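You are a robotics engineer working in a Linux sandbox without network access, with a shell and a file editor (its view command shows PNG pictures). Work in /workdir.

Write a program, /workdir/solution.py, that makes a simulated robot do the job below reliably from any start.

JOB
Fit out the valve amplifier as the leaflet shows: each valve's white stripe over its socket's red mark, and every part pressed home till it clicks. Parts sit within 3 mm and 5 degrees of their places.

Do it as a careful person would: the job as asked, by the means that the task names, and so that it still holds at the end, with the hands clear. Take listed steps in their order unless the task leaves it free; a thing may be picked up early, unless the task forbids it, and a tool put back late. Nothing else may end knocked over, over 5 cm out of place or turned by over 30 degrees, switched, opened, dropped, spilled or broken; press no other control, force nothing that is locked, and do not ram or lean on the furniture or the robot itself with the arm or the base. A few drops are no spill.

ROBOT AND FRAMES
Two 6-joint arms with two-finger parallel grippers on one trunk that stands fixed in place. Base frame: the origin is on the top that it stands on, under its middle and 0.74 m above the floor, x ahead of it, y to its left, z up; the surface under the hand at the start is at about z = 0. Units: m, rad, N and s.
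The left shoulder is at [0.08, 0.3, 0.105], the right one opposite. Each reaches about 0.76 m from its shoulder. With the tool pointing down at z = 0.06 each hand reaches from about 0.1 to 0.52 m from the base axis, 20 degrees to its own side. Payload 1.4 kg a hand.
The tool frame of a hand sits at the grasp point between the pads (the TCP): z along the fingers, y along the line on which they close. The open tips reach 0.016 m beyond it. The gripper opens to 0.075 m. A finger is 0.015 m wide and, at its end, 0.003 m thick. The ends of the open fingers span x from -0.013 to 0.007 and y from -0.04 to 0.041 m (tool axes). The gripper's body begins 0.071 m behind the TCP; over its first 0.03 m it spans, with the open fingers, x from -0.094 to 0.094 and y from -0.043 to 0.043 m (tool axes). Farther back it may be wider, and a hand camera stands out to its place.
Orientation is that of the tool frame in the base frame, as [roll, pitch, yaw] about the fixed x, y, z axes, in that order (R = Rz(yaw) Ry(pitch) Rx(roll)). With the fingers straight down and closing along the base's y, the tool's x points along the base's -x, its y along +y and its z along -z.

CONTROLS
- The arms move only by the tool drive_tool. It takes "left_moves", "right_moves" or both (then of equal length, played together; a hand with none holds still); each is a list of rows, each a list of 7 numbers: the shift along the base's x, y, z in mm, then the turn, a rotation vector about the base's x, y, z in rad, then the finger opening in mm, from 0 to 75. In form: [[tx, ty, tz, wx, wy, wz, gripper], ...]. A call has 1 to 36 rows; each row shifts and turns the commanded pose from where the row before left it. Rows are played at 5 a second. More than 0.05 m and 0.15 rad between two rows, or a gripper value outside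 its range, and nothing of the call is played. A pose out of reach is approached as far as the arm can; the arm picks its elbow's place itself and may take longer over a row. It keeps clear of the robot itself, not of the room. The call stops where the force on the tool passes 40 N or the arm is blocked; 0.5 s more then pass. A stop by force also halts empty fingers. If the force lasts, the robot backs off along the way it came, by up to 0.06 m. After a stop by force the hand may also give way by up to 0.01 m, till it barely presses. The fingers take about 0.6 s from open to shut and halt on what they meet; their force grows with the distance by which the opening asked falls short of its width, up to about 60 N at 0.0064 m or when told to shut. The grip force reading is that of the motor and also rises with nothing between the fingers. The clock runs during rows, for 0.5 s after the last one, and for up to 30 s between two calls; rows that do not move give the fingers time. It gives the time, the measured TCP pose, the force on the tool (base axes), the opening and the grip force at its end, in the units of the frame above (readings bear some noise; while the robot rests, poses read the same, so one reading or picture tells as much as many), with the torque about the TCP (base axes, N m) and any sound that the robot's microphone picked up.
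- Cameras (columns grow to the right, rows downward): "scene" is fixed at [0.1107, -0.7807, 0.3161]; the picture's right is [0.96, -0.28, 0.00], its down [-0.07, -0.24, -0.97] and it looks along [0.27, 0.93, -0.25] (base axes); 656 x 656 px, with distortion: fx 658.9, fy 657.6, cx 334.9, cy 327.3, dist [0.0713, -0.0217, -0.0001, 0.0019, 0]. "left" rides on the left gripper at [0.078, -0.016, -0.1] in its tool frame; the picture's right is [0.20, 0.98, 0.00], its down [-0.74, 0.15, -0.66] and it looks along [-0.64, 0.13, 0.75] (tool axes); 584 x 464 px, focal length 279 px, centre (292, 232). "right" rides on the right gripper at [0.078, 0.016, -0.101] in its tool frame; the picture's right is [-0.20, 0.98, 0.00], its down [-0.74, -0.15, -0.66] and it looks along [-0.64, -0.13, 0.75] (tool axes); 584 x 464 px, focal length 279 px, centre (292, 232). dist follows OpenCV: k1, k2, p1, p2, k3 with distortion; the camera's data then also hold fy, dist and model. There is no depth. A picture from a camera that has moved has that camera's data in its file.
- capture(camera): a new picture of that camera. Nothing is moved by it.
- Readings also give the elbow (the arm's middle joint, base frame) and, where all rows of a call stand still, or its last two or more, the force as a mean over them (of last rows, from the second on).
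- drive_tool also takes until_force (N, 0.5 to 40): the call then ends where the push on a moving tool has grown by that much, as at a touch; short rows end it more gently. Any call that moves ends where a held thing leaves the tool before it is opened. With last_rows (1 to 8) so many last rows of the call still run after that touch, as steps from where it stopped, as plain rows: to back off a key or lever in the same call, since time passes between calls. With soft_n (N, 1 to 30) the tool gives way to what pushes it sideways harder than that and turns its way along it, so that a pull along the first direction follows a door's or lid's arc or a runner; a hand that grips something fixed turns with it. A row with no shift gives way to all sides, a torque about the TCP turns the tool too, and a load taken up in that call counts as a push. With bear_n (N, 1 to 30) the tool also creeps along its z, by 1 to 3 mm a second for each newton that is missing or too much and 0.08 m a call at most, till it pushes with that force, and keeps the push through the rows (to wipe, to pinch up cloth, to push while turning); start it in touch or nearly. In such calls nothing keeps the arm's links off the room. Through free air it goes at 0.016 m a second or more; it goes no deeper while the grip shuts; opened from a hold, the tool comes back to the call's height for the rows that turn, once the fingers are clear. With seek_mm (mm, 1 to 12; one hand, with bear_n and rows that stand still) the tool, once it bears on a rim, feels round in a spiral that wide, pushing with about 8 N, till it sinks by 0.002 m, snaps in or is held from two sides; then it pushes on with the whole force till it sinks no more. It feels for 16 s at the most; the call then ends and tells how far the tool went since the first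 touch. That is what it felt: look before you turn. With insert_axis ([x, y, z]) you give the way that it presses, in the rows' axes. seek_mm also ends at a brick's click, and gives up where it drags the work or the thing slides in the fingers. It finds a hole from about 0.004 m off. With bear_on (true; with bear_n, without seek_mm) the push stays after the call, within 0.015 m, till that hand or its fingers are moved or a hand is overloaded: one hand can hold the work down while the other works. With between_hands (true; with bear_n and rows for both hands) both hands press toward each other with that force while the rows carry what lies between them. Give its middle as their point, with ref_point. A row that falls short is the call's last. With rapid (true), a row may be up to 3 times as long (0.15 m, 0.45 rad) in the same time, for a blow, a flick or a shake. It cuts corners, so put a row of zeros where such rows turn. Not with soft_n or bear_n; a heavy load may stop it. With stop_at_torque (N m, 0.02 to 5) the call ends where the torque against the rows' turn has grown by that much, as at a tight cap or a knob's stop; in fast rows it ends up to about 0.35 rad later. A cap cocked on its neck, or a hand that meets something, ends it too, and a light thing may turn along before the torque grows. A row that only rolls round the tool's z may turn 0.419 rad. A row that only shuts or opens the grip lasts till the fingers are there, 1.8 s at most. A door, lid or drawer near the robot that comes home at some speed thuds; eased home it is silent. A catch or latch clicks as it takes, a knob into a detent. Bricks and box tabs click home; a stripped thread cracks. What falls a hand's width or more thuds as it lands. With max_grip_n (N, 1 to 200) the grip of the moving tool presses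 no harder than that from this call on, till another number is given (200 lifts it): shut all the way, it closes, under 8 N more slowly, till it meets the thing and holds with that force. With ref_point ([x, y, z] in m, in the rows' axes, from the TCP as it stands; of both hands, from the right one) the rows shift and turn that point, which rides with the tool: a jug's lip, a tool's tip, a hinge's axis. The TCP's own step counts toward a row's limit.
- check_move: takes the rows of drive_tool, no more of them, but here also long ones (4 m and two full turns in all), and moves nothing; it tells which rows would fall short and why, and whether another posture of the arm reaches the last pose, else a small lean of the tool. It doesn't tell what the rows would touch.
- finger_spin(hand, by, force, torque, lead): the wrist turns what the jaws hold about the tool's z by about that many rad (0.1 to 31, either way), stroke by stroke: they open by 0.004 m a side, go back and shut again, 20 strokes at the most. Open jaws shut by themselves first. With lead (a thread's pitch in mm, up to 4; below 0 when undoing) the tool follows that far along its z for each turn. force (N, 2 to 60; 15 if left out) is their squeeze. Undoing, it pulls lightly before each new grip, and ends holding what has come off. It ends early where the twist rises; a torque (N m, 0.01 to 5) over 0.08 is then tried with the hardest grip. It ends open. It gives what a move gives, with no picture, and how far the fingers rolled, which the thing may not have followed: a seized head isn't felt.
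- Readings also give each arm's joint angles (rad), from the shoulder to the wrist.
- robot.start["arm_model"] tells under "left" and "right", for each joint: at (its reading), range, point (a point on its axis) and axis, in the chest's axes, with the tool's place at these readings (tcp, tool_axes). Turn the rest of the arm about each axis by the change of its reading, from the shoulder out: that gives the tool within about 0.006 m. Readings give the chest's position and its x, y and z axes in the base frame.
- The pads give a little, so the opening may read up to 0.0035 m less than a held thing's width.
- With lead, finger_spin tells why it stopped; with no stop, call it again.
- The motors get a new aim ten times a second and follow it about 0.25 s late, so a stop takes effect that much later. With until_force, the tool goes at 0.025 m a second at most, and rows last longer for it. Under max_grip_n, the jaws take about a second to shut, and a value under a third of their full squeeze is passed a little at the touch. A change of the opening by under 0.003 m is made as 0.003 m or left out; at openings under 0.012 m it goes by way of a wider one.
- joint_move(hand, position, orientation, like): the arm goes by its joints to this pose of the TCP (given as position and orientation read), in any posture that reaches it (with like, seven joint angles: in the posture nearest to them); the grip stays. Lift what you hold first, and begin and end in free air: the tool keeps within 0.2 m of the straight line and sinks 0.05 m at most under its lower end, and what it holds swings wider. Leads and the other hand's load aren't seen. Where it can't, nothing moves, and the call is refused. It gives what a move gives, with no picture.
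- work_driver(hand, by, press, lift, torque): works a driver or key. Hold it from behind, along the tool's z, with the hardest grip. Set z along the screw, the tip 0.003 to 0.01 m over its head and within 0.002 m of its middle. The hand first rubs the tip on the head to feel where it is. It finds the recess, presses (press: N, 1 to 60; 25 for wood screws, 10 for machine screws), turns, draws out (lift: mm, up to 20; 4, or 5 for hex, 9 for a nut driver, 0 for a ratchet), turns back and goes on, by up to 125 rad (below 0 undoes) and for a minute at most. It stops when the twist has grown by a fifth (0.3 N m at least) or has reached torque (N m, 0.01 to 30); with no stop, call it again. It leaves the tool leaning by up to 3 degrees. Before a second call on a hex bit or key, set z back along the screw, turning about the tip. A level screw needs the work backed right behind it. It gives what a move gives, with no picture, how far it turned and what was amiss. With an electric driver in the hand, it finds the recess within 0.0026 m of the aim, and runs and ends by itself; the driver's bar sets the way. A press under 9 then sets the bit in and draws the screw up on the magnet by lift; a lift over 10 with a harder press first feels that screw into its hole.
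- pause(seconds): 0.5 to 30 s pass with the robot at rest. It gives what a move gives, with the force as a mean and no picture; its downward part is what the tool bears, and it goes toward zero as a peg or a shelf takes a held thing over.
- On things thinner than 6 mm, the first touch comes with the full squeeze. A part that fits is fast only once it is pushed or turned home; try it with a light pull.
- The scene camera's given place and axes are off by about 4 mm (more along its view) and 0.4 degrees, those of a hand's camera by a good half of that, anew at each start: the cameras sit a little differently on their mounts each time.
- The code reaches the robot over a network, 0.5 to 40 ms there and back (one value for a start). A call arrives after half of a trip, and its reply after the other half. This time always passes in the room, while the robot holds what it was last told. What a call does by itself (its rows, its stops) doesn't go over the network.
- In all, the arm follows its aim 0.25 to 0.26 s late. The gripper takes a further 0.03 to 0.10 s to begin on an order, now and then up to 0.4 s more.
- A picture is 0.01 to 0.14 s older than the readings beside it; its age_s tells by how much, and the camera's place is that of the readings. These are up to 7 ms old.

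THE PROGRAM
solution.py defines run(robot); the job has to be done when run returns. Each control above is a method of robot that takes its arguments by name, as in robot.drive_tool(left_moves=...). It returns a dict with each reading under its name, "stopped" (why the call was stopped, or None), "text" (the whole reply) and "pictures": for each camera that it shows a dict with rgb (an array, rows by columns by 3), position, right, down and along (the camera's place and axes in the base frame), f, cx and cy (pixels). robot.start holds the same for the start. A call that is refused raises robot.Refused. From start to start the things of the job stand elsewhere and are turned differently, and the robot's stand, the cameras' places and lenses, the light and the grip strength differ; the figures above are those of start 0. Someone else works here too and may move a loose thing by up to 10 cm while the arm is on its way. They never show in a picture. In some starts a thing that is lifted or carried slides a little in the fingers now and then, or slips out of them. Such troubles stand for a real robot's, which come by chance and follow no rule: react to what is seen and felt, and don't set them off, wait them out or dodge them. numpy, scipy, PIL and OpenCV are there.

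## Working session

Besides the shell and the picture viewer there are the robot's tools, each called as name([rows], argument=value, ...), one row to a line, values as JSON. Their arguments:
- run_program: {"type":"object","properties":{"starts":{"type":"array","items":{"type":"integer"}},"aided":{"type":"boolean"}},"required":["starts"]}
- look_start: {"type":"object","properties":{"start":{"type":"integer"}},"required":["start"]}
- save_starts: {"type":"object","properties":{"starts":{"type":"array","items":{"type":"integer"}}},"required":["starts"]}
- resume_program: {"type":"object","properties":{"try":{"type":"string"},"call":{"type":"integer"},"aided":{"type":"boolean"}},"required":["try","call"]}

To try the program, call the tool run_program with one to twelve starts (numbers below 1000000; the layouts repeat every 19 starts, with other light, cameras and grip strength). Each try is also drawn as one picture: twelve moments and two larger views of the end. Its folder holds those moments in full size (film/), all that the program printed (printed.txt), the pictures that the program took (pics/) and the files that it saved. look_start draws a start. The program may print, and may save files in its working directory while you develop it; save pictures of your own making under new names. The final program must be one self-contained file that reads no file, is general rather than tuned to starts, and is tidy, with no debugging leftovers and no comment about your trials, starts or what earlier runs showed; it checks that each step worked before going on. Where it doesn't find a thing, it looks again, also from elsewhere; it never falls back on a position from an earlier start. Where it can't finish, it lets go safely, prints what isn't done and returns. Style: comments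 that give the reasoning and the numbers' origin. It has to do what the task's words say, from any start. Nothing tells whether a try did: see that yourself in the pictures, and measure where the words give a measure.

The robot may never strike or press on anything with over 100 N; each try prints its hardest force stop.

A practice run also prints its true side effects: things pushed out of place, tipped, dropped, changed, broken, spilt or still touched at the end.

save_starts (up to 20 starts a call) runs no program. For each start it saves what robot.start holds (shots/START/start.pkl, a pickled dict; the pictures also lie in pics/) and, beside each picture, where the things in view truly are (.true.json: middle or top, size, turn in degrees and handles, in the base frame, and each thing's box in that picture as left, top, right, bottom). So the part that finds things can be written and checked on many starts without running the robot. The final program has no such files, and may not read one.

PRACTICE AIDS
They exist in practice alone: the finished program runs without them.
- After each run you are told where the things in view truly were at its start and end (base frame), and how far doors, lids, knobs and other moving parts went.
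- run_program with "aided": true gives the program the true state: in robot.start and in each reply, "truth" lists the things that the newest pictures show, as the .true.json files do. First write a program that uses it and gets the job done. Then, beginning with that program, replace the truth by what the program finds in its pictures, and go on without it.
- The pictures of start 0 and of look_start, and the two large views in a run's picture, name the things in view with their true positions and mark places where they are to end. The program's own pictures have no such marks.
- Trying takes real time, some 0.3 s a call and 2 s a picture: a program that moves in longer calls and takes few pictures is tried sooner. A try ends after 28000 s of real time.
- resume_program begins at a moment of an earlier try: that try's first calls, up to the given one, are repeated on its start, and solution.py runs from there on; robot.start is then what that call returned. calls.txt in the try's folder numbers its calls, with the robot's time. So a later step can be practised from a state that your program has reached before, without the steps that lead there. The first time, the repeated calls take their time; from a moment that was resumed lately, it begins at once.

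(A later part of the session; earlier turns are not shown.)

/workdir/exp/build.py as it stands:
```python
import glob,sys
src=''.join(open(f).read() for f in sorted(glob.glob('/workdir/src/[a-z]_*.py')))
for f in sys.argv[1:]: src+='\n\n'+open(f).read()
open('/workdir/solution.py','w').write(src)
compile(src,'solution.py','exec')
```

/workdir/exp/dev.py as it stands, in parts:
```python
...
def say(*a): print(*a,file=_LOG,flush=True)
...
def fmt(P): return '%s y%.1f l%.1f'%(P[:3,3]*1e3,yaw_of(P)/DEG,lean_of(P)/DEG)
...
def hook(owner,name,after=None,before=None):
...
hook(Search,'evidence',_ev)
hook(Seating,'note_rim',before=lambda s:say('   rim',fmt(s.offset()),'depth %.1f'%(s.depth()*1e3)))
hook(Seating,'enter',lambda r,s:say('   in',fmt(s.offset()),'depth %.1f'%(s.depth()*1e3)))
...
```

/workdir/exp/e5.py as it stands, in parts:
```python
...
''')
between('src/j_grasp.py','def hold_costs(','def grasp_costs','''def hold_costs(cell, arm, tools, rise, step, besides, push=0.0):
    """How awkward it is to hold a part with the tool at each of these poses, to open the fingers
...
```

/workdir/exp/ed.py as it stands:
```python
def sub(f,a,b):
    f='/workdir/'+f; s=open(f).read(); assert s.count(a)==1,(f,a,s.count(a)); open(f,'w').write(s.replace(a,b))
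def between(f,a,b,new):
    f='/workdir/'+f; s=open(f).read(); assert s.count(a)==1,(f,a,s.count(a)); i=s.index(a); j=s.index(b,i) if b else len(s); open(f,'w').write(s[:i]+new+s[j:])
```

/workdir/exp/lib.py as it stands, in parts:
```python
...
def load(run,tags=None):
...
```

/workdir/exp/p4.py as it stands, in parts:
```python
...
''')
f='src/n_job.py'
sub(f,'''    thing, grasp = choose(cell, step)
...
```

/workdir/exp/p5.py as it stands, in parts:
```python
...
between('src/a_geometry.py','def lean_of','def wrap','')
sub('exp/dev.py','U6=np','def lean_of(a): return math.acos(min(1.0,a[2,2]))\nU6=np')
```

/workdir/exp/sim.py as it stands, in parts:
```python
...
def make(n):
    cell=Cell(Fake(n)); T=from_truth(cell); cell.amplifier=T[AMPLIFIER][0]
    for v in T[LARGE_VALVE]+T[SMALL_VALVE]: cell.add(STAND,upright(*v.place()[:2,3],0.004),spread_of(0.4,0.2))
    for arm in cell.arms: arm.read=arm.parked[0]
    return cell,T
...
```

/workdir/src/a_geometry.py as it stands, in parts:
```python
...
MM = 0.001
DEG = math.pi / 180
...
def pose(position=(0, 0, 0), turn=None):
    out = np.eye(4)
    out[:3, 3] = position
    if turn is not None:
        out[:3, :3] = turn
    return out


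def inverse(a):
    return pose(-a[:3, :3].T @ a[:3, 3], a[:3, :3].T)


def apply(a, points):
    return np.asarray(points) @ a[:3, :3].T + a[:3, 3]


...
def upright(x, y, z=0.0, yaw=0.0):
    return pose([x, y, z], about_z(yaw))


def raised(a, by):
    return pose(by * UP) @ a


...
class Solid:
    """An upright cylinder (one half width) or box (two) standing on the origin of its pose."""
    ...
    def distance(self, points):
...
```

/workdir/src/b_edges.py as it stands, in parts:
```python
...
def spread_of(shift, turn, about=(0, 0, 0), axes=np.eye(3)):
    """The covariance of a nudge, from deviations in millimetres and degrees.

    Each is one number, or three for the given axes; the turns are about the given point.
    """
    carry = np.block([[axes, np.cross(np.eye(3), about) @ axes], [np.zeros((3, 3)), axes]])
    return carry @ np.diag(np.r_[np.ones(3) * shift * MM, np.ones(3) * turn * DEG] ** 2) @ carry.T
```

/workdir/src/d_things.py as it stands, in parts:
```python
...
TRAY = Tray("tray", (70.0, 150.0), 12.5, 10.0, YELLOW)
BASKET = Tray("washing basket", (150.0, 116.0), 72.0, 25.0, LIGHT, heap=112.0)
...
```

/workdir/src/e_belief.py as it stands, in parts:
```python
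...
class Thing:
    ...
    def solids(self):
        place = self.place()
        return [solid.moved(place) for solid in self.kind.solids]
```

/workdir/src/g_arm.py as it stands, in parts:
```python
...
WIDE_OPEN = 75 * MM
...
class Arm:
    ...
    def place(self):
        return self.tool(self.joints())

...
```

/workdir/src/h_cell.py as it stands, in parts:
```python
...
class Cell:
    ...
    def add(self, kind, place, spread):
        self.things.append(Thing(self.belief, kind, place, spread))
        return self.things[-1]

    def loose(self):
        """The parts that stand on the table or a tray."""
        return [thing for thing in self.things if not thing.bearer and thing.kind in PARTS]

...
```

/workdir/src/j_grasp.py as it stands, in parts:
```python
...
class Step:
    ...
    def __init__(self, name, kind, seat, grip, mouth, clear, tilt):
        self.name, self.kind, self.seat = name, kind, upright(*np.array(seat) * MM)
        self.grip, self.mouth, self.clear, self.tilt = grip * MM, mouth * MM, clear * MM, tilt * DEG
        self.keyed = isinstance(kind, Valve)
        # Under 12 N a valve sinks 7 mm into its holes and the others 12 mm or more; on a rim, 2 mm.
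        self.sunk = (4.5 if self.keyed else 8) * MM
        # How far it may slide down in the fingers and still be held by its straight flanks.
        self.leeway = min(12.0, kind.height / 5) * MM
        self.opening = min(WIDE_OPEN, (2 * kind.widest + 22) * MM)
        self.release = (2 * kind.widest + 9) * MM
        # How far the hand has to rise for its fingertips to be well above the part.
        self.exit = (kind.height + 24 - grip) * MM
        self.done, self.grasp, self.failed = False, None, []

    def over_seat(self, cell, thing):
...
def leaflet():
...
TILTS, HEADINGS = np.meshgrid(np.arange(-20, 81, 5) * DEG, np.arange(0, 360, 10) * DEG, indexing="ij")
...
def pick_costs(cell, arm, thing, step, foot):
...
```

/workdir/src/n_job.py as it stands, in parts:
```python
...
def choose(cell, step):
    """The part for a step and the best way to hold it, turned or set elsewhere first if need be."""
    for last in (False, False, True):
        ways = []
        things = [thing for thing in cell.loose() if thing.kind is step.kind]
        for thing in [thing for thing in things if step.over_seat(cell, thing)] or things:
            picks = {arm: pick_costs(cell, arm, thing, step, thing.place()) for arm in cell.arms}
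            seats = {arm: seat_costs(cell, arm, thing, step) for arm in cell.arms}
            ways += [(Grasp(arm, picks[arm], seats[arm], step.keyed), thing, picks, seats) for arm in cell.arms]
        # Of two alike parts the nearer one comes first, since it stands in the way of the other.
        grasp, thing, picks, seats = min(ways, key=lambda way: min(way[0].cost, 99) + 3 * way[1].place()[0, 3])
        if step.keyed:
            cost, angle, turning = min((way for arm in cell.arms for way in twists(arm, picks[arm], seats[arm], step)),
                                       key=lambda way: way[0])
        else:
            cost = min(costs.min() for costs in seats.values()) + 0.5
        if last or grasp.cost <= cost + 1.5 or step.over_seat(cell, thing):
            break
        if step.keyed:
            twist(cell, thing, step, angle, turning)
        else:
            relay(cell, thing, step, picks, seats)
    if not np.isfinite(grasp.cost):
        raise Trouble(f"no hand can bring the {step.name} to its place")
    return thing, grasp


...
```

```bash
cd /workdir/exp && cat > e6.py <<'EOF'
from ed import *
sub('src/j_grasp.py','''        self.opening = min(WIDE_OPEN, (2 * kind.widest + 22) * MM)
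''','''        # The fingers need more play round a tall part, whose top is less sure than a knob's.
        self.opening = min(WIDE_OPEN, (2 * kind.widest + min(22, 10 + kind.height / 5)) * MM)
''')
EOF
python3 e6.py; cat > sim4.py <<'EOF'
from sim import *
import lib,time,json
rng=np.random.default_rng(int(sys.argv[1]))
for n in range(int(sys.argv[1]),19,4):
    cell,T=make(n); t0=time.time()
    seen={}
    for f in glob.glob(f'/workdir/shots/{n}/**/*.true.json',recursive=True):
        d=json.load(open(f)); d=d if isinstance(d,list) else d.get('things',d)
        for t in d: seen[t['name']]=t
    tr=[cell.add(kind,upright(*seen[k]['centre'][:2],0,seen[k]['yaw']*DEG),spread_of(1,0.2)) for k,kind in (('guard tray',TRAY),('valve tray',TRAY),('washing basket',BASKET))]
    steps=leaflet()
    for step in steps[:7]:
        th=[t for t in cell.loose() if t.kind is step.kind]
        if th: th[0].bearer=cell.amplifier; th[0].own.value=step.seat
    step=steps[7]; th=cell.loose()[0]; out=[]
    box_=Solid(raised(tr[0].place(),-0.1),TRAY.half*MM,0.2)
    for _ in range(12):
        while True:
            p=np.r_[rng.uniform([0.15,-0.42],[0.33,-0.08]),0.008]
            d=min(s.distance(p) for t in cell.things if t is not th for s in t.solids())
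            if 0.0155<d<0.03 and min(s.distance(p) for s in tr[2].solids())>0.035: break
        th.own.value=pose([*p[:2],0.004*(box_.distance(p)<0)])
        picks={a:pick_costs(cell,a,th,step,th.place()) for a in cell.arms}
        m=min(c.min() for c in picks.values())
        out.append('%.1f'%m+(str(np.rint(apply(inverse(tr[0].place()),p)[:2]*1e3)) if m>2 else ''))
    print(n,' '.join(out),flush=True)
EOF
(python3 sim4.py 0 > ../tmp/s0.txt 2>&1 &); python3 sim4.py 1 > ../tmp/s1.txt 2>&1; sleep 5; sort -n ../tmp/s0.txt ../tmp/s1.txt;  (python3 sim3.py 0 > ../tmp/s0.txt 2>&1 &); python3 sim3.py 1 > ../tmp/s1.txt 2>&1; sleep 8; sort -n ../tmp/s0.txt ../tmp/s1.txt | sed 's/ bal.*| / /'
```

```text
0 0.5 0.2 inf[  36. -168.] 1.8 0.4 0.7 0.7 1.1 0.5 1.5 0.3 1.8
1 0.4 0.0 0.1 0.8 1.0 0.0 0.5 0.0 0.0 0.0 0.0 0.4
4 0.0 0.8 0.0 0.1 0.2 0.0 0.0 0.1 0.2 0.6 0.0 0.0
5 0.0 0.3 0.1 1.1 0.9 0.6 1.9 0.5 0.0 1.0 1.7 1.5
8 0.1 0.0 0.1 inf[   9. -177.] 0.2 0.0 0.4 0.1 0.0 1.0 0.9 0.2
9 0.9 0.1 0.2 1.4 inf[  38. -178.] 0.0 2.1[  -4. -176.] 2.4[  62. -168.] 0.3 inf[  26. -167.] 0.2 0.0
12 1.0 0.0 0.0 0.3 0.2 0.5 0.4 1.3 0.1 2.0 0.0 0.6
13 0.2 0.0 1.3 0.0 0.3 0.0 0.3 1.0 1.0 0.4 0.8 inf[  37. -129.]
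16 0.5 0.0 0.6 0.0 1.8 0.3 0.8 0.0 0.1 0.7 1.0 1.3
17 0.5 0.7 2.1[-145.  -91.] 1.6 0.6 1.5 1.2 1.1 0.7 0.1 0.1 0.0
0 vol l cost inf t-20 h0 (pick inf) minpick ['inf', '0.0'] minseat ['1.1', '1.6']
1 vol r cost 1.5 t-10 h180 (pick 0.0) minpick ['2.0', '0.0'] minseat ['1.2', '1.5']
2 vol r cost 1.4 t0 h119 (pick 0.2) minpick ['inf', '0.0'] minseat ['1.7', '1.2']
3 vol l cost inf t-20 h0 (pick inf) minpick ['1.4', '0.9'] minseat ['1.2', 'inf']
4 vol l cost inf t-20 h0 (pick inf) minpick ['inf', '0.0'] minseat ['1.5', 'inf']
5 vol l cost inf t-20 h0 (pick inf) minpick ['inf', '0.6'] minseat ['1.4', 'inf']
6 vol r cost 1.8 t-14 h180 (pick 0.0) minpick ['0.0', '0.0'] minseat ['1.8', '1.7']
7 vol r cost 1.8 t-14 h239 (pick 0.0) minpick ['0.0', '0.0'] minseat ['2.0', '1.8']
8 vol r cost 4.4 t5 h80 (pick 2.1) minpick ['inf', '0.9'] minseat ['1.5', '2.3']
9 vol r cost 1.5 t-5 h80 (pick 0.0) minpick ['0.6', '0.0'] minseat ['inf', '1.5']
10 vol l cost 2.1 t10 h110 (pick 0.6) minpick ['0.3', '0.2'] minseat ['1.1', '1.5']
11 vol r cost 1.5 t0 h90 (pick 0.3) minpick ['inf', '0.2'] minseat ['2.6', '1.2']
12 vol l cost 1.2 t0 h100 (pick 0.1) minpick ['0.0', '0.0'] minseat ['1.1', 'inf']
13 vol r cost 1.7 t0 h260 (pick 0.5) minpick ['inf', '0.5'] minseat ['1.6', '1.2']
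14 vol r cost 1.7 t-14 h310 (pick 0.0) minpick ['1.9', '0.0'] minseat ['1.2', '1.6']
15 vol l cost 1.7 t0 h190 (pick 0.6) minpick ['0.0', '0.0'] minseat ['1.1', 'inf']
16 vol r cost 4.1 t45 h140 (pick 2.0) minpick ['inf', '0.8'] minseat ['1.2', '1.7']
17 vol r cost 1.5 t0 h190 (pick 0.0) minpick ['inf', '0.0'] minseat ['inf', '1.5']
18 vol l cost inf t-20 h0 (pick inf) minpick ['inf', '1.9'] minseat ['2.1', '1.4']
```

```bash
cd /workdir/exp && python3 - <<'EOF'
s=open('sim4.py').read()
s=s.replace("""        out.append('%.1f'%m+""","""        if m>3:
            keep=cell.things; cell.things=[t for t in keep if t not in tr]
            c=pick_costs(cell,cell.arms[1],th,step,th.place()); cell.things=keep
            print('   without trays',p,c.min(),[(round(t/DEG),round(h/DEG)) for t,h in zip(TILTS[np.isfinite(c)],HEADINGS[np.isfinite(c)])][:30])
        out.append('%.1f'%m+""")
open('sim4.py','w').write(s)
EOF
(python3 sim4.py 0 > ../tmp/s0.txt 2>&1 &); python3 sim4.py 1 > ../tmp/s1.txt 2>&1; sleep 5; grep without ../tmp/s0.txt ../tmp/s1.txt
```

```text
../tmp/s0.txt:   without trays [ 0.245 -0.315  0.008] 0.0023148138374913833 [(-20, 0), (-20, 10), (-20, 20), (-20, 30), (-20, 40), (-20, 50), (-20, 60), (-20, 70), (-20, 80), (-20, 90), (-20, 100), (-20, 110), (-20, 120), (-20, 130), (-20, 220), (-20, 230), (-20, 240), (-20, 250), (-20, 260), (-20, 270), (-20, 280), (-20, 290), (-20, 300), (-20, 310), (-20, 320), (-20, 330), (-20, 340), (-20, 350), (-15, 0), (-15, 10)]
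../tmp/s0.txt:   without trays [ 0.181 -0.287  0.008] 0.013310265005520773 [(-20, 0), (-20, 40), (-20, 50), (-20, 60), (-20, 70), (-20, 80), (-20, 90), (-20, 100), (-20, 280), (-20, 290), (-20, 300), (-20, 310), (-20, 320), (-20, 330), (-20, 340), (-20, 350), (-15, 60), (-15, 70), (-15, 80), (-15, 90), (-15, 280), (-15, 290), (-15, 300), (-15, 310), (-15, 320), (-15, 330), (-15, 340), (-15, 350), (-10, 60), (-10, 70)]
../tmp/s1.txt:   without trays [ 0.187 -0.3    0.008] 0.0023148149768316088 [(-20, 0), (-20, 10), (-20, 20), (-20, 30), (-20, 40), (-20, 50), (-20, 60), (-20, 70), (-20, 80), (-20, 90), (-20, 100), (-20, 260), (-20, 270), (-20, 280), (-20, 290), (-20, 300), (-20, 310), (-20, 320), (-20, 330), (-20, 340), (-20, 350), (-15, 40), (-15, 50), (-15, 60), (-15, 70), (-15, 80), (-15, 90), (-15, 100), (-15, 260), (-15, 270)]
../tmp/s1.txt:   without trays [ 0.197 -0.287  0.008] 0.0023148148345515664 [(-20, 0), (-20, 10), (-20, 20), (-20, 30), (-20, 40), (-20, 50), (-20, 60), (-20, 70), (-20, 80), (-20, 90), (-20, 100), (-20, 110), (-20, 250), (-20, 260), (-20, 270), (-20, 280), (-20, 290), (-20, 300), (-20, 310), (-20, 320), (-20, 330), (-20, 340), (-20, 350), (-15, 0), (-15, 10), (-15, 20), (-15, 30), (-15, 40), (-15, 50), (-15, 60)]
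../tmp/s1.txt:   without trays [ 0.239 -0.359  0.008] 0.0 [(-20, 0), (-20, 10), (-20, 20), (-20, 30), (-20, 40), (-20, 50), (-20, 60), (-20, 70), (-20, 80), (-20, 90), (-20, 100), (-20, 110), (-20, 120), (-20, 210), (-20, 220), (-20, 230), (-20, 240), (-20, 250), (-20, 260), (-20, 270), (-20, 280), (-20, 290), (-20, 300), (-20, 310), (-20, 320), (-20, 330), (-20, 340), (-20, 350), (-15, 0), (-15, 10)]
```

```bash
cd /workdir/exp && cat > e7.py <<'EOF'
from ed import *
sub('src/j_grasp.py','''        self.done, self.grasp, self.failed = False, None, []
''','''        # How much higher up it may be held where there is no other way, as right beside a rim.
        self.spare = 5 * MM
        self.done, self.grasp, self.failed = False, None, []
''')
sub('src/n_job.py','''    if not np.isfinite(grasp.cost):
''','''    if not np.isfinite(grasp.cost):
        step.grip, step.spare = step.grip + step.spare, 0.0
''')
sub('exp/dev.py','''hook(Seating,'note_rim\'''','''hook(Search,'trays',lambda r,s,kind,spots:say('== trays',kind.name,[fmt(t.place()) for t in s.cell.things if t.kind is kind]))
hook(Seating,'note_rim\'''')
EOF
python3 e7.py; cd ..; python3 exp/build.py exp/dev.py && echo ok
```

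```text
ok
```

run_program(starts=[141,149,150,151,155,165], aided=true)

```text
start 141: the program ran to its end; ended at 768 s after 358 calls; force stops 0; side effects: none; picture: runs/037_start141/film.png
truly, at the start (base frame, m): valve amplifier middle [0.317, 0.012, 0.048], turned -164.0 degrees; large valve middle [0.461, 0.268, 0.059], turned -83.0 degrees; large valve middle [0.391, 0.259, 0.059], turned -83.0 degrees; small valve middle [0.322, 0.251, 0.044], turned -83.0 degrees; shield can middle [0.31, -0.261, 0.047], turned -83.0 degrees; valve guard middle [0.464, -0.243, 0.062], turned -83.0 degrees; valve guard middle [0.384, -0.25, 0.062], turned -84.0 degrees; volume knob middle [0.226, -0.357, 0.01], turned 5.0 degrees; balance knob middle [0.247, 0.242, 0.014], turned -83.0 degrees; guard tray middle [0.355, -0.256, 0.007], turned -83.0 degrees; valve tray middle [0.356, 0.255, 0.01], turned -83.0 degrees; teal t-shirt middle [0.369, -0.532, 0.05], its own corners (two of the hem, then the upper outer ends) [[0.326, -0.63, 0.006], [0.345, -0.598, 0.005], [0.409, -0.628, 0.035], [0.394, -0.628, 0.008]], the middle of its top edge [0.391, -0.473, 0.083], 12% lying open; washing basket middle [0.375, -0.528, 0.035], turned 180.0 degrees; amplifier leaflet middle [0.629, 0.035, 0.133], turned -90.0 degrees
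truly, at the end (base frame, m): valve amplifier middle [0.317, 0.012, 0.048], turned -164.0 degrees; large valve middle [0.25, -0.002, 0.102], turned -164.0 degrees; large valve middle [0.381, 0.035, 0.102], turned -164.0 degrees; small valve middle [0.316, 0.016, 0.087], turned -164.0 degrees; shield can middle [0.315, 0.016, 0.089], turned -75.0 degrees; valve guard middle [0.25, -0.002, 0.104], turned -65.0 degrees; valve guard middle [0.381, 0.035, 0.104], turned -37.0 degrees; volume knob middle [0.267, 0.056, 0.059], turned 137.0 degrees; balance knob middle [0.336, 0.076, 0.059], turned -17.0 degrees; teal t-shirt middle [0.369, -0.532, 0.05], its own corners (two of the hem, then the upper outer ends) [[0.326, -0.63, 0.006], [0.345, -0.598, 0.005], [0.409, -0.628, 0.035], [0.394, -0.628, 0.008]], the middle of its top edge [0.391, -0.473, 0.083], 12% lying open; washing basket middle [0.375, -0.528, 0.035], turned 180.0 degrees; valve tray middle [0.356, 0.256, 0.01], turned -83.0 degrees; guard tray middle [0.355, -0.256, 0.007], turned -83.0 degrees
All parts have clicked home.

start 149: the program ran to its end; ended at 736 s after 339 calls; force stops 0; side effects: none; picture: runs/037_start149/film.png
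truly, at the start (base frame, m): valve amplifier middle [0.348, 0.042, 0.048], turned -34.0 degrees; large valve middle [0.464, 0.283, 0.059], turned -85.0 degrees; large valve middle [0.394, 0.277, 0.059], turned -85.0 degrees; small valve middle [0.324, 0.271, 0.044], turned -85.0 degrees; shield can middle [0.305, -0.215, 0.047], turned -84.0 degrees; valve guard middle [0.459, -0.198, 0.062], turned -84.0 degrees; valve guard middle [0.38, -0.207, 0.062], turned -84.0 degrees; volume knob middle [0.251, -0.271, 0.014], turned -65.0 degrees; balance knob middle [0.249, 0.265, 0.014], turned -85.0 degrees; valve tray middle [0.359, 0.274, 0.01], turned -85.0 degrees; guard tray middle [0.35, -0.21, 0.007], turned -84.0 degrees; teal t-shirt middle [0.369, -0.532, 0.05], its own corners (two of the hem, then the upper outer ends) [[0.326, -0.63, 0.006], [0.345, -0.598, 0.005], [0.409, -0.628, 0.035], [0.394, -0.628, 0.008]], the middle of its top edge [0.391, -0.473, 0.083], 12% lying open; washing basket middle [0.375, -0.528, 0.035], turned 180.0 degrees; amplifier leaflet middle [0.632, 0.042, 0.133], turned -89.0 degrees
truly, at the end (base frame, m): valve amplifier middle [0.348, 0.042, 0.048], turned -34.0 degrees; large valve middle [0.401, 0.0, 0.102], turned -34.0 degrees; large valve middle [0.289, 0.077, 0.102], turned -34.0 degrees; small valve middle [0.346, 0.039, 0.087], turned -34.0 degrees; shield can middle [0.345, 0.039, 0.089], turned -38.0 degrees; valve guard middle [0.401, 0.0, 0.104], turned -77.0 degrees; valve guard middle [0.289, 0.077, 0.104], turned -48.0 degrees; volume knob middle [0.346, -0.025, 0.059], turned -171.0 degrees; balance knob middle [0.286, 0.016, 0.059], turned 140.0 degrees; teal t-shirt middle [0.369, -0.532, 0.05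], its own corners (two of the hem, then the upper outer ends) [[0.326, -0.63, 0.006], [0.345, -0.598, 0.005], [0.409, -0.628, 0.035], [0.394, -0.628, 0.008]], the middle of its top edge [0.391, -0.473, 0.083], 12% lying open; washing basket middle [0.375, -0.528, 0.035], turned 180.0 degrees; valve tray middle [0.358, 0.274, 0.01], turned -85.0 degrees; guard tray middle [0.35, -0.21, 0.007], turned -84.0 degrees
All parts have clicked home.

start 150: the program ran to its end; ended at 1087 s after 476 calls; force stops 0; side effects: none; picture: runs/037_start150/film.png
truly, at the start (base frame, m): valve amplifier middle [0.351, -0.015, 0.048], turned -2.0 degrees; large valve middle [0.464, 0.259, 0.059], turned -90.0 degrees; large valve middle [0.394, 0.259, 0.059], turned -90.0 degrees; small valve middle [0.324, 0.259, 0.044], turned -90.0 degrees; shield can middle [0.323, -0.246, 0.047], turned -79.0 degrees; valve guard middle [0.476, -0.217, 0.062], turned -79.0 degrees; valve guard middle [0.397, -0.232, 0.062], turned -79.0 degrees; volume knob middle [0.217, -0.364, 0.01], turned -126.0 degrees; balance knob middle [0.249, 0.259, 0.014], turned -90.0 degrees; valve tray middle [0.359, 0.259, 0.01], turned -90.0 degrees; guard tray middle [0.368, -0.237, 0.007], turned -79.0 degrees; teal t-shirt middle [0.369, -0.532, 0.05], its own corners (two of the hem, then the upper outer ends) [[0.326, -0.63, 0.006], [0.345, -0.598, 0.005], [0.409, -0.628, 0.035], [0.394, -0.628, 0.008]], the middle of its top edge [0.391, -0.473, 0.083], 12% lying open; washing basket middle [0.375, -0.528, 0.035], turned 180.0 degrees; amplifier leaflet middle [0.625, 0.03, 0.133], turned -90.0 degrees
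truly, at the end (base frame, m): valve amplifier middle [0.351, -0.015, 0.048], turned -2.0 degrees; large valve middle [0.419, -0.022, 0.102], turned -2.0 degrees; large valve middle [0.283, -0.016, 0.102], turned -2.0 degrees; shield can middle [0.351, -0.019, 0.089], turned -46.0 degrees; valve guard middle [0.419, -0.022, 0.104], turned -7.0 degrees; valve guard middle [0.283, -0.016, 0.104], turned -69.0 degrees; volume knob middle [0.385, -0.072, 0.059], turned 101.0 degrees; balance knob middle [0.313, -0.069, 0.059], turned 67.0 degrees; teal t-shirt middle [0.369, -0.532, 0.05], its own corners (two of the hem, then the upper outer ends) [[0.326, -0.63, 0.006], [0.345, -0.598, 0.005], [0.409, -0.628, 0.035], [0.394, -0.628, 0.008]], the middle of its top edge [0.391, -0.473, 0.083], 12% lying open; washing basket middle [0.375, -0.528, 0.035], turned 180.0 degrees; valve tray middle [0.358, 0.259, 0.01], turned -90.0 degrees; guard tray middle [0.368, -0.237, 0.007], turned -79.0 degrees
Looking again, since the shield can has slid in the fingers.
Looking again, since the hand has met something beside the balance knob.
All parts have clicked home.

start 151: the program ran to its end; ended at 936 s after 419 calls; force stops 0; side effects: none; picture: runs/037_start151/film.png
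truly, at the start (base frame, m): valve amplifier middle [0.342, 0.068, 0.048], turned -121.0 degrees; large valve middle [0.461, 0.309, 0.059], turned -89.0 degrees; large valve middle [0.391, 0.308, 0.059], turned -89.0 degrees; small valve middle [0.321, 0.307, 0.044], turned -89.0 degrees; shield can middle [0.326, -0.28, 0.047], turned -101.0 degrees; valve guard middle [0.478, -0.311, 0.062], turned -101.0 degrees; valve guard middle [0.4, -0.295, 0.062], turned -101.0 degrees; volume knob middle [0.245, -0.307, 0.014], turned -45.0 degrees; balance knob middle [0.246, 0.306, 0.014], turned -89.0 degrees; valve tray middle [0.356, 0.307, 0.01], turned -89.0 degrees; guard tray middle [0.37, -0.289, 0.007], turned -101.0 degrees; teal t-shirt middle [0.369, -0.532, 0.05], its own corners (two of the hem, then the upper outer ends) [[0.326, -0.63, 0.006], [0.345, -0.598, 0.005], [0.409, -0.628, 0.035], [0.394, -0.628, 0.008]], the middle of its top edge [0.391, -0.473, 0.083], 12% lying open; washing basket middle [0.375, -0.528, 0.035], turned 180.0 degrees; amplifier leaflet middle [0.625, 0.03, 0.133], turned -90.0 degrees
truly, at the end (base frame, m): valve amplifier middle [0.342, 0.068, 0.048], turned -121.0 degrees; large valve middle [0.303, 0.012, 0.102], turned -121.0 degrees; large valve middle [0.373, 0.128, 0.102], turned -121.0 degrees; shield can middle [0.339, 0.07, 0.089], turned -56.0 degrees; valve guard middle [0.304, 0.012, 0.104], turned -96.0 degrees; valve guard middle [0.373, 0.128, 0.104], turned -67.0 degrees; volume knob middle [0.275, 0.066, 0.059], turned 154.0 degrees; balance knob middle [0.312, 0.128, 0.059], turned 109.0 degrees; teal t-shirt middle [0.369, -0.532, 0.05], its own corners (two of the hem, then the upper outer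 ends) [[0.326, -0.63, 0.006], [0.345, -0.598, 0.005], [0.409, -0.628, 0.035], [0.394, -0.628, 0.008]], the middle of its top edge [0.391, -0.473, 0.083], 12% lying open; valve tray middle [0.355, 0.307, 0.01], turned -89.0 degrees; guard tray middle [0.37, -0.289, 0.007], turned -101.0 degrees; washing basket middle [0.375, -0.528, 0.035], turned 180.0 degrees
Looking again, since the hand has met something beside the volume knob.
Looking again, since the hand has met something beside the volume knob.
Looking again, since the hand has met something beside the volume knob.
All parts have clicked home.

start 155: the program ran to its end; ended at 842 s after 399 calls; force stops 0; side effects: none; picture: runs/037_start155/film.png
truly, at the start (base frame, m): valve amplifier middle [0.391, 0.152, 0.048], turned 80.0 degrees; large valve middle [0.454, 0.404, 0.059], turned -89.0 degrees; large valve middle [0.384, 0.403, 0.059], turned -89.0 degrees; small valve middle [0.314, 0.401, 0.044], turned -89.0 degrees; shield can middle [0.308, -0.174, 0.047], turned -92.0 degrees; valve guard middle [0.463, -0.179, 0.062], turned -92.0 degrees; valve guard middle [0.383, -0.176, 0.062], turned -92.0 degrees; volume knob middle [0.237, -0.204, 0.014], turned -82.0 degrees; balance knob middle [0.239, 0.399, 0.014], turned -89.0 degrees; teal t-shirt middle [0.369, -0.432, 0.05], its own corners (two of the hem, then the upper outer ends) [[0.326, -0.53, 0.006], [0.345, -0.498, 0.005], [0.409, -0.528, 0.035], [0.394, -0.528, 0.008]], the middle of its top edge [0.391, -0.373, 0.083], 12% lying open; washing basket middle [0.375, -0.428, 0.035], turned 180.0 degrees; guard tray middle [0.353, -0.175, 0.007], turned -92.0 degrees; valve tray middle [0.349, 0.402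, 0.01], turned -89.0 degrees
truly, at the end (base frame, m): valve amplifier middle [0.391, 0.152, 0.048], turned 80.0 degrees; large valve middle [0.407, 0.219, 0.102], turned 80.0 degrees; large valve middle [0.384, 0.084, 0.102], turned 80.0 degrees; small valve middle [0.395, 0.151, 0.087], turned 80.0 degrees; shield can middle [0.395, 0.152, 0.089], turned -61.0 degrees; valve guard middle [0.407, 0.219, 0.104], turned -2.0 degrees; valve guard middle [0.384, 0.085, 0.104], turned -122.0 degrees; volume knob middle [0.453, 0.178, 0.059], turned 28.0 degrees; balance knob middle [0.441, 0.107, 0.059], turned -98.0 degrees; teal t-shirt middle [0.369, -0.432, 0.05], its own corners (two of the hem, then the upper outer ends) [[0.326, -0.53, 0.006], [0.345, -0.498, 0.005], [0.409, -0.528, 0.035], [0.394, -0.528, 0.008]], the middle of its top edge [0.391, -0.373, 0.083], 12% lying open; washing basket middle [0.375, -0.428, 0.035], turned 180.0 degrees; valve tray middle [0.349, 0.401, 0.01], turned -89.0 degrees; guard tray middle [0.353, -0.175, 0.007], turned -92.0 degrees
All parts have clicked home.

start 165: the program ran to its end; ended at 790 s after 358 calls; force stops 0; side effects: none; picture: runs/037_start165/film.png
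truly, at the start (base frame, m): valve amplifier middle [0.275, -0.009, 0.048], turned -150.0 degrees; large valve middle [0.45, 0.217, 0.059], turned -99.0 degrees; large valve middle [0.381, 0.227, 0.059], turned -99.0 degrees; small valve middle [0.311, 0.238, 0.044], turned -99.0 degrees; shield can middle [0.322, -0.319, 0.047], turned -88.0 degrees; valve guard middle [0.477, -0.313, 0.062], turned -88.0 degrees; valve guard middle [0.397, -0.316, 0.062], turned -88.0 degrees; volume knob middle [0.244, -0.346, 0.014], turned 97.0 degrees; balance knob middle [0.237, 0.249, 0.014], turned -99.0 degrees; valve tray middle [0.346, 0.232, 0.01], turned -99.0 degrees; guard tray middle [0.367, -0.317, 0.007], turned -88.0 degrees; amplifier leaflet middle [0.625, -0.02, 0.133], turned -90.0 degrees; teal t-shirt middle [0.369, -0.582, 0.05], its own corners (two of the hem, then the upper outer ends) [[0.326, -0.68, 0.006], [0.345, -0.648, 0.005], [0.409, -0.678, 0.035], [0.394, -0.678, 0.008]], the middle of its top edge [0.391, -0.523, 0.083], 12% lying open; washing basket middle [0.375, -0.578, 0.035], turned 180.0 degrees
truly, at the end (base frame, m): valve amplifier middle [0.274, -0.009, 0.048], turned -150.0 degrees; large valve middle [0.214, -0.04, 0.102], turned -150.0 degrees; large valve middle [0.331, 0.028, 0.102], turned -150.0 degrees; small valve middle [0.273, -0.006, 0.087], turned -150.0 degrees; shield can middle [0.272, -0.006, 0.089], turned -67.0 degrees; valve guard middle [0.213, -0.039, 0.104], turned 22.0 degrees; valve guard middle [0.332, 0.028, 0.104], turned -77.0 degrees; volume knob middle [0.215, 0.022, 0.059], turned -132.0 degrees; balance knob middle [0.278, 0.057, 0.059], turned 39.0 degrees; guard tray middle [0.367, -0.317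, 0.007], turned -88.0 degrees; teal t-shirt middle [0.369, -0.582, 0.05], its own corners (two of the hem, then the upper outer ends) [[0.326, -0.68, 0.006], [0.345, -0.648, 0.005], [0.409, -0.678, 0.035], [0.394, -0.678, 0.008]], the middle of its top edge [0.391, -0.523, 0.083], 12% lying open; valve tray middle [0.346, 0.233, 0.01], turned -99.0 degrees; washing basket middle [0.375, -0.578, 0.035], turned 180.0 degrees
All parts have clicked home.
```

```bash
cd /workdir && grep -h "== trays" runs/037*/log.txt | cut -c1-150; for s in 150 151; do echo; grep -B13 "TROUBLE ('the hand has met" runs/037_start$s/log.txt | cut -c1-150; done
```

```text
== trays tray ['[357.6 263.3   0.1] y97.4 l0.1', '[ 360.7 -248.9   -0.1] y97.3 l0.2']
== trays washing basket ['[ 382.9 -521.7    0.1] y0.5 l0.3']
== trays tray ['[357.3 271.4  -0.1] y94.3 l0.2', '[ 345.1 -213.9   -0.2] y95.7 l0.2']
== trays washing basket ['[ 365.8 -533.4    0.1] y-0.4 l0.3', '[336.3 457.    0.5] y4.1 l0.1']
== trays tray ['[358.5 260.3   0.5] y89.6 l0.2', '[ 364.9 -237.5   -0. ] y100.2 l0.1']
== trays washing basket ['[ 370.7 -530.2    0. ] y-0.2 l0.3', '[356.9 445.6   0.7] y179.6 l0.1']
== trays tray ['[ 364.8 -236.8   -0.5] y100.2 l0.1', '[358.5 260.8  -0. ] y89.4 l0.2']
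== trays washing basket ['[ 371.4 -528.7   -0.5] y-0.4 l0.1', '[347.9 448.5   0.1] y-0.5 l0.1']
== trays tray ['[358.6 261.1  -0.2] y89.5 l0.1', '[ 364.5 -236.6   -0.3] y100.1 l0.2']
== trays washing basket ['[ 370.2 -528.3   -0.4] y-0.4 l0.2']
== trays tray ['[349.  308.2  -0.2] y90.3 l0.2', '[ 359.1 -290.5   -0.4] y78.0 l0.2']
== trays washing basket ['[ 363.  -530.7   -0. ] y-0.4 l0.1', '[381.5 493.5   1.1] y0.2 l0.3']
== trays tray ['[ 359.  -290.3   -0.5] y78.0 l0.1']
== trays washing basket ['[ 362.4 -531.3   -0.5] y-0.4 l0.2']
== trays tray ['[ 358.8 -289.9   -0.4] y78.1 l0.1']
== trays washing basket ['[ 362.2 -529.9   -0.6] y-0.4 l0.2']
== trays tray ['[ 358.9 -290.2   -0.3] y78.0 l0.1']
== trays washing basket ['[ 362.3 -531.3   -0.4] y-0.4 l0.2']
== trays tray ['[345.4 403.1  -0.1] y91.6 l0.2', '[ 351.1 -173.7   -0.3] y88.5 l0.2']
== trays washing basket ['[ 374.5 -428.2    0. ] y0.4 l0.4']
== trays tray ['[338.5 230.2   0.3] y81.5 l0.2', '[ 360.3 -322.9   -0.1] y92.0 l0.3']
== trays washing basket []

  #323 r 9 [419.3 -17.5 149. ] F [0.4 0.5 1. ] w46.8 
  #324 r 3 [419.1 -17.1 149. ] F [ 0.2 -1.2  1.5] w46.8 
  #325 r 2 [419.4 -17.  149.2] F [-0.2 -0.1  0.5] w58.8 
  #326 r 5 [421.4 -16.6 192.4] F [-0.5 -0.5 -0.9] w58.8 
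===== balance knob t=736
== take right cost 3.0 tilt 45 heading 50 put 120
  #327 l 19 [260.9 389.1 261.2] F [ 0.8 -1.3 -1. ] w0.0 
  #328 r 3 [421.9 -16.5 214.5] F [-0.5  0.1 -0.5] w37.8 
  #329 r 16 [250.2 263.   67.4] F [ 0.8 -0.1  1.2] w37.8 
  see #330 r brass kno 0.76 48  sur [ 0.3  2.1  3.8  0.2  0.4 -0. ] [249.5 262.3   3.5] y-0.0 l0.1 | T [248. 260.   4.] -90.0 0
  #331 r 3 [249.2 264.   54.9] F [-0.3 -1.5 -0.8] w37.8 
  #332 r 2 [248.5 264.   54.3] F [-0.6 -1.8 -0.3] w37.8 
  #333 r 4 [250.3 264.9  81. ] F [-0.9 -4.3 -1.4] w37.8 
== TROUBLE ('the hand has met something beside the balance knob',) ['run', 'fit_part', 'take', 'come_down']

===== volume knob t=568
  #275 l 11 [312.3 124.1 207. ] F [-0.2  0.   0.4] w32.0 
  #276 l 32 [267.2 400.1 268.9] F [ 0.2 -0.5  0. ] w32.0 
  #277 r 13 [ 71.3 -27.9 200.8] F [ 0.7 -2.2 -3.8] w0.0 
  #279 r 7 [128.3 -97.4 201.2] F [-0.6  0.9  0.1] w0.0 
== relay spots 16 [140.  70. 140.  40. 110.  70. 140. 100.]
== take right cost 2.0 tilt 35 heading 40 put 130
  #281 r 12 [ 249.4 -313.4   79.6] F [-0.2  0.4  0.9] w45.2 
  #282 r 3 [ 249.3 -313.5   59.6] F [ 0.7  0.7 -0.3] w45.2 
  see #283 r silver kn 0.71 55  sur [ 0.7  0.8  0.2 -0.4  0.5  0. ] [ 235.1 -306.2    3.1] y-0.0 l0.1 | T [ 245. -307.    4.] -45.0 0
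  #284 r 2 [ 250.  -313.3   49.9] F [1.9 1.4 0.7] w45.2 
  #285 r 2 [ 250.7 -311.9   50. ] F [-0.9  3.3 -1.7] w45.2 
  #286 r 4 [ 249.7 -314.3   78.3] F [ 0.1  0.8 -2.2] w45.2 
== TROUBLE ('the hand has met something beside the volume knob',) ['run', 'fit_part', 'choose', 'relay', 'take', 'come_down']
--
  see #302 r washing b 0.77 50  sur [-0.2 -1.6 -1.1 -0.   0.1 -0.1] [ 362.4 -531.3   -0.5] y-0.4 l0.2
== trays washing basket ['[ 362.4 -531.3   -0.5] y-0.4 l0.2']
===== volume knob t=654
  #303 r 12 [ 71.6 -28.5 202.6] F [-0.9  1.2  0.8] w0.0 
  #305 r 7 [ 128.1 -101.6  202.5] F [-1.1  0.3  1.8] w0.0 
== relay spots 16 [140.  70. 140.  40. 110.  70. 140. 100.]
== take right cost 4.6 tilt 20 heading 40 put 130
  #307 r 12 [ 249.4 -312.7   81.2] F [ 1.4 -0.5  0.9] w45.1 
  #308 r 3 [ 250.3 -312.8   59.4] F [0.9 0.2 0.8] w45.1 
  see #309 r silver kn 0.70 54  sur [ 1.3  1.4 -1.  -1.  -0.5  0. ] [ 234.6 -306.6    2.5] y0.0 l0.1 | T [ 245. -307.    4.] -45.0 0
  #310 r 3 [ 252.4 -311.4   48.3] F [ 3.  -0.3  1.2] w45.1 
  #311 r 2 [ 251.  -309.7   47.1] F [-0.1  0.1  0.6] w45.1 
  #312 r 4 [ 252.1 -311.7   74.5] F [-0.3 -0.1 -0.7] w45.1 
== TROUBLE ('the hand has met something beside the volume knob',) ['run', 'fit_part', 'choose', 'relay', 'take', 'come_down']
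--
  see #324 r washing b 0.96 76  sur [ 0.1  0.8 -1.3  0.2 -0.  -0.1] [ 362.2 -529.9   -0.6] y-0.4 l0.2
== trays washing basket ['[ 362.2 -529.9   -0.6] y-0.4 l0.2']
===== volume knob t=725
  #325 r 14 [ 69.3 -30.4 203. ] F [ 1.1 -0.4 -0.7] w0.0 
  #327 r 7 [ 127.7 -101.5  202.7] F [-0.3  1.1  0.3] w0.0 
== relay spots 16 [140.  70. 110.  70. 140.  40. 140. 100.]
== take right cost 7.7 tilt 40 heading 40 put 130
  #329 r 13 [ 246.4 -315.9   79.2] F [ 0.3  1.  -0.1] w44.5 
  #330 r 3 [ 247.  -316.1   59.8] F [0.  0.3 0.6] w44.5 
  see #331 r silver kn 0.72 56  sur [ 0.3  1.3  1.3 -0.   0.8  0. ] [ 234.1 -306.3    4. ] y-0.0 l0.2 | T [ 245. -307.    4.] -45.0 0
  #332 r 3 [ 247.5 -314.4   51.8] F [-0.2  0.8  0.2] w44.5 
  #333 r 2 [ 248.  -313.4   50.3] F [ 0.9 -0.6  0.5] w44.5 
  #334 r 4 [ 247.8 -315.3   79.5] F [ 0.1 -1.  -0.8] w44.5 
== TROUBLE ('the hand has met something beside the volume knob',) ['run', 'fit_part', 'choose', 'relay', 'take', 'come_down']
```

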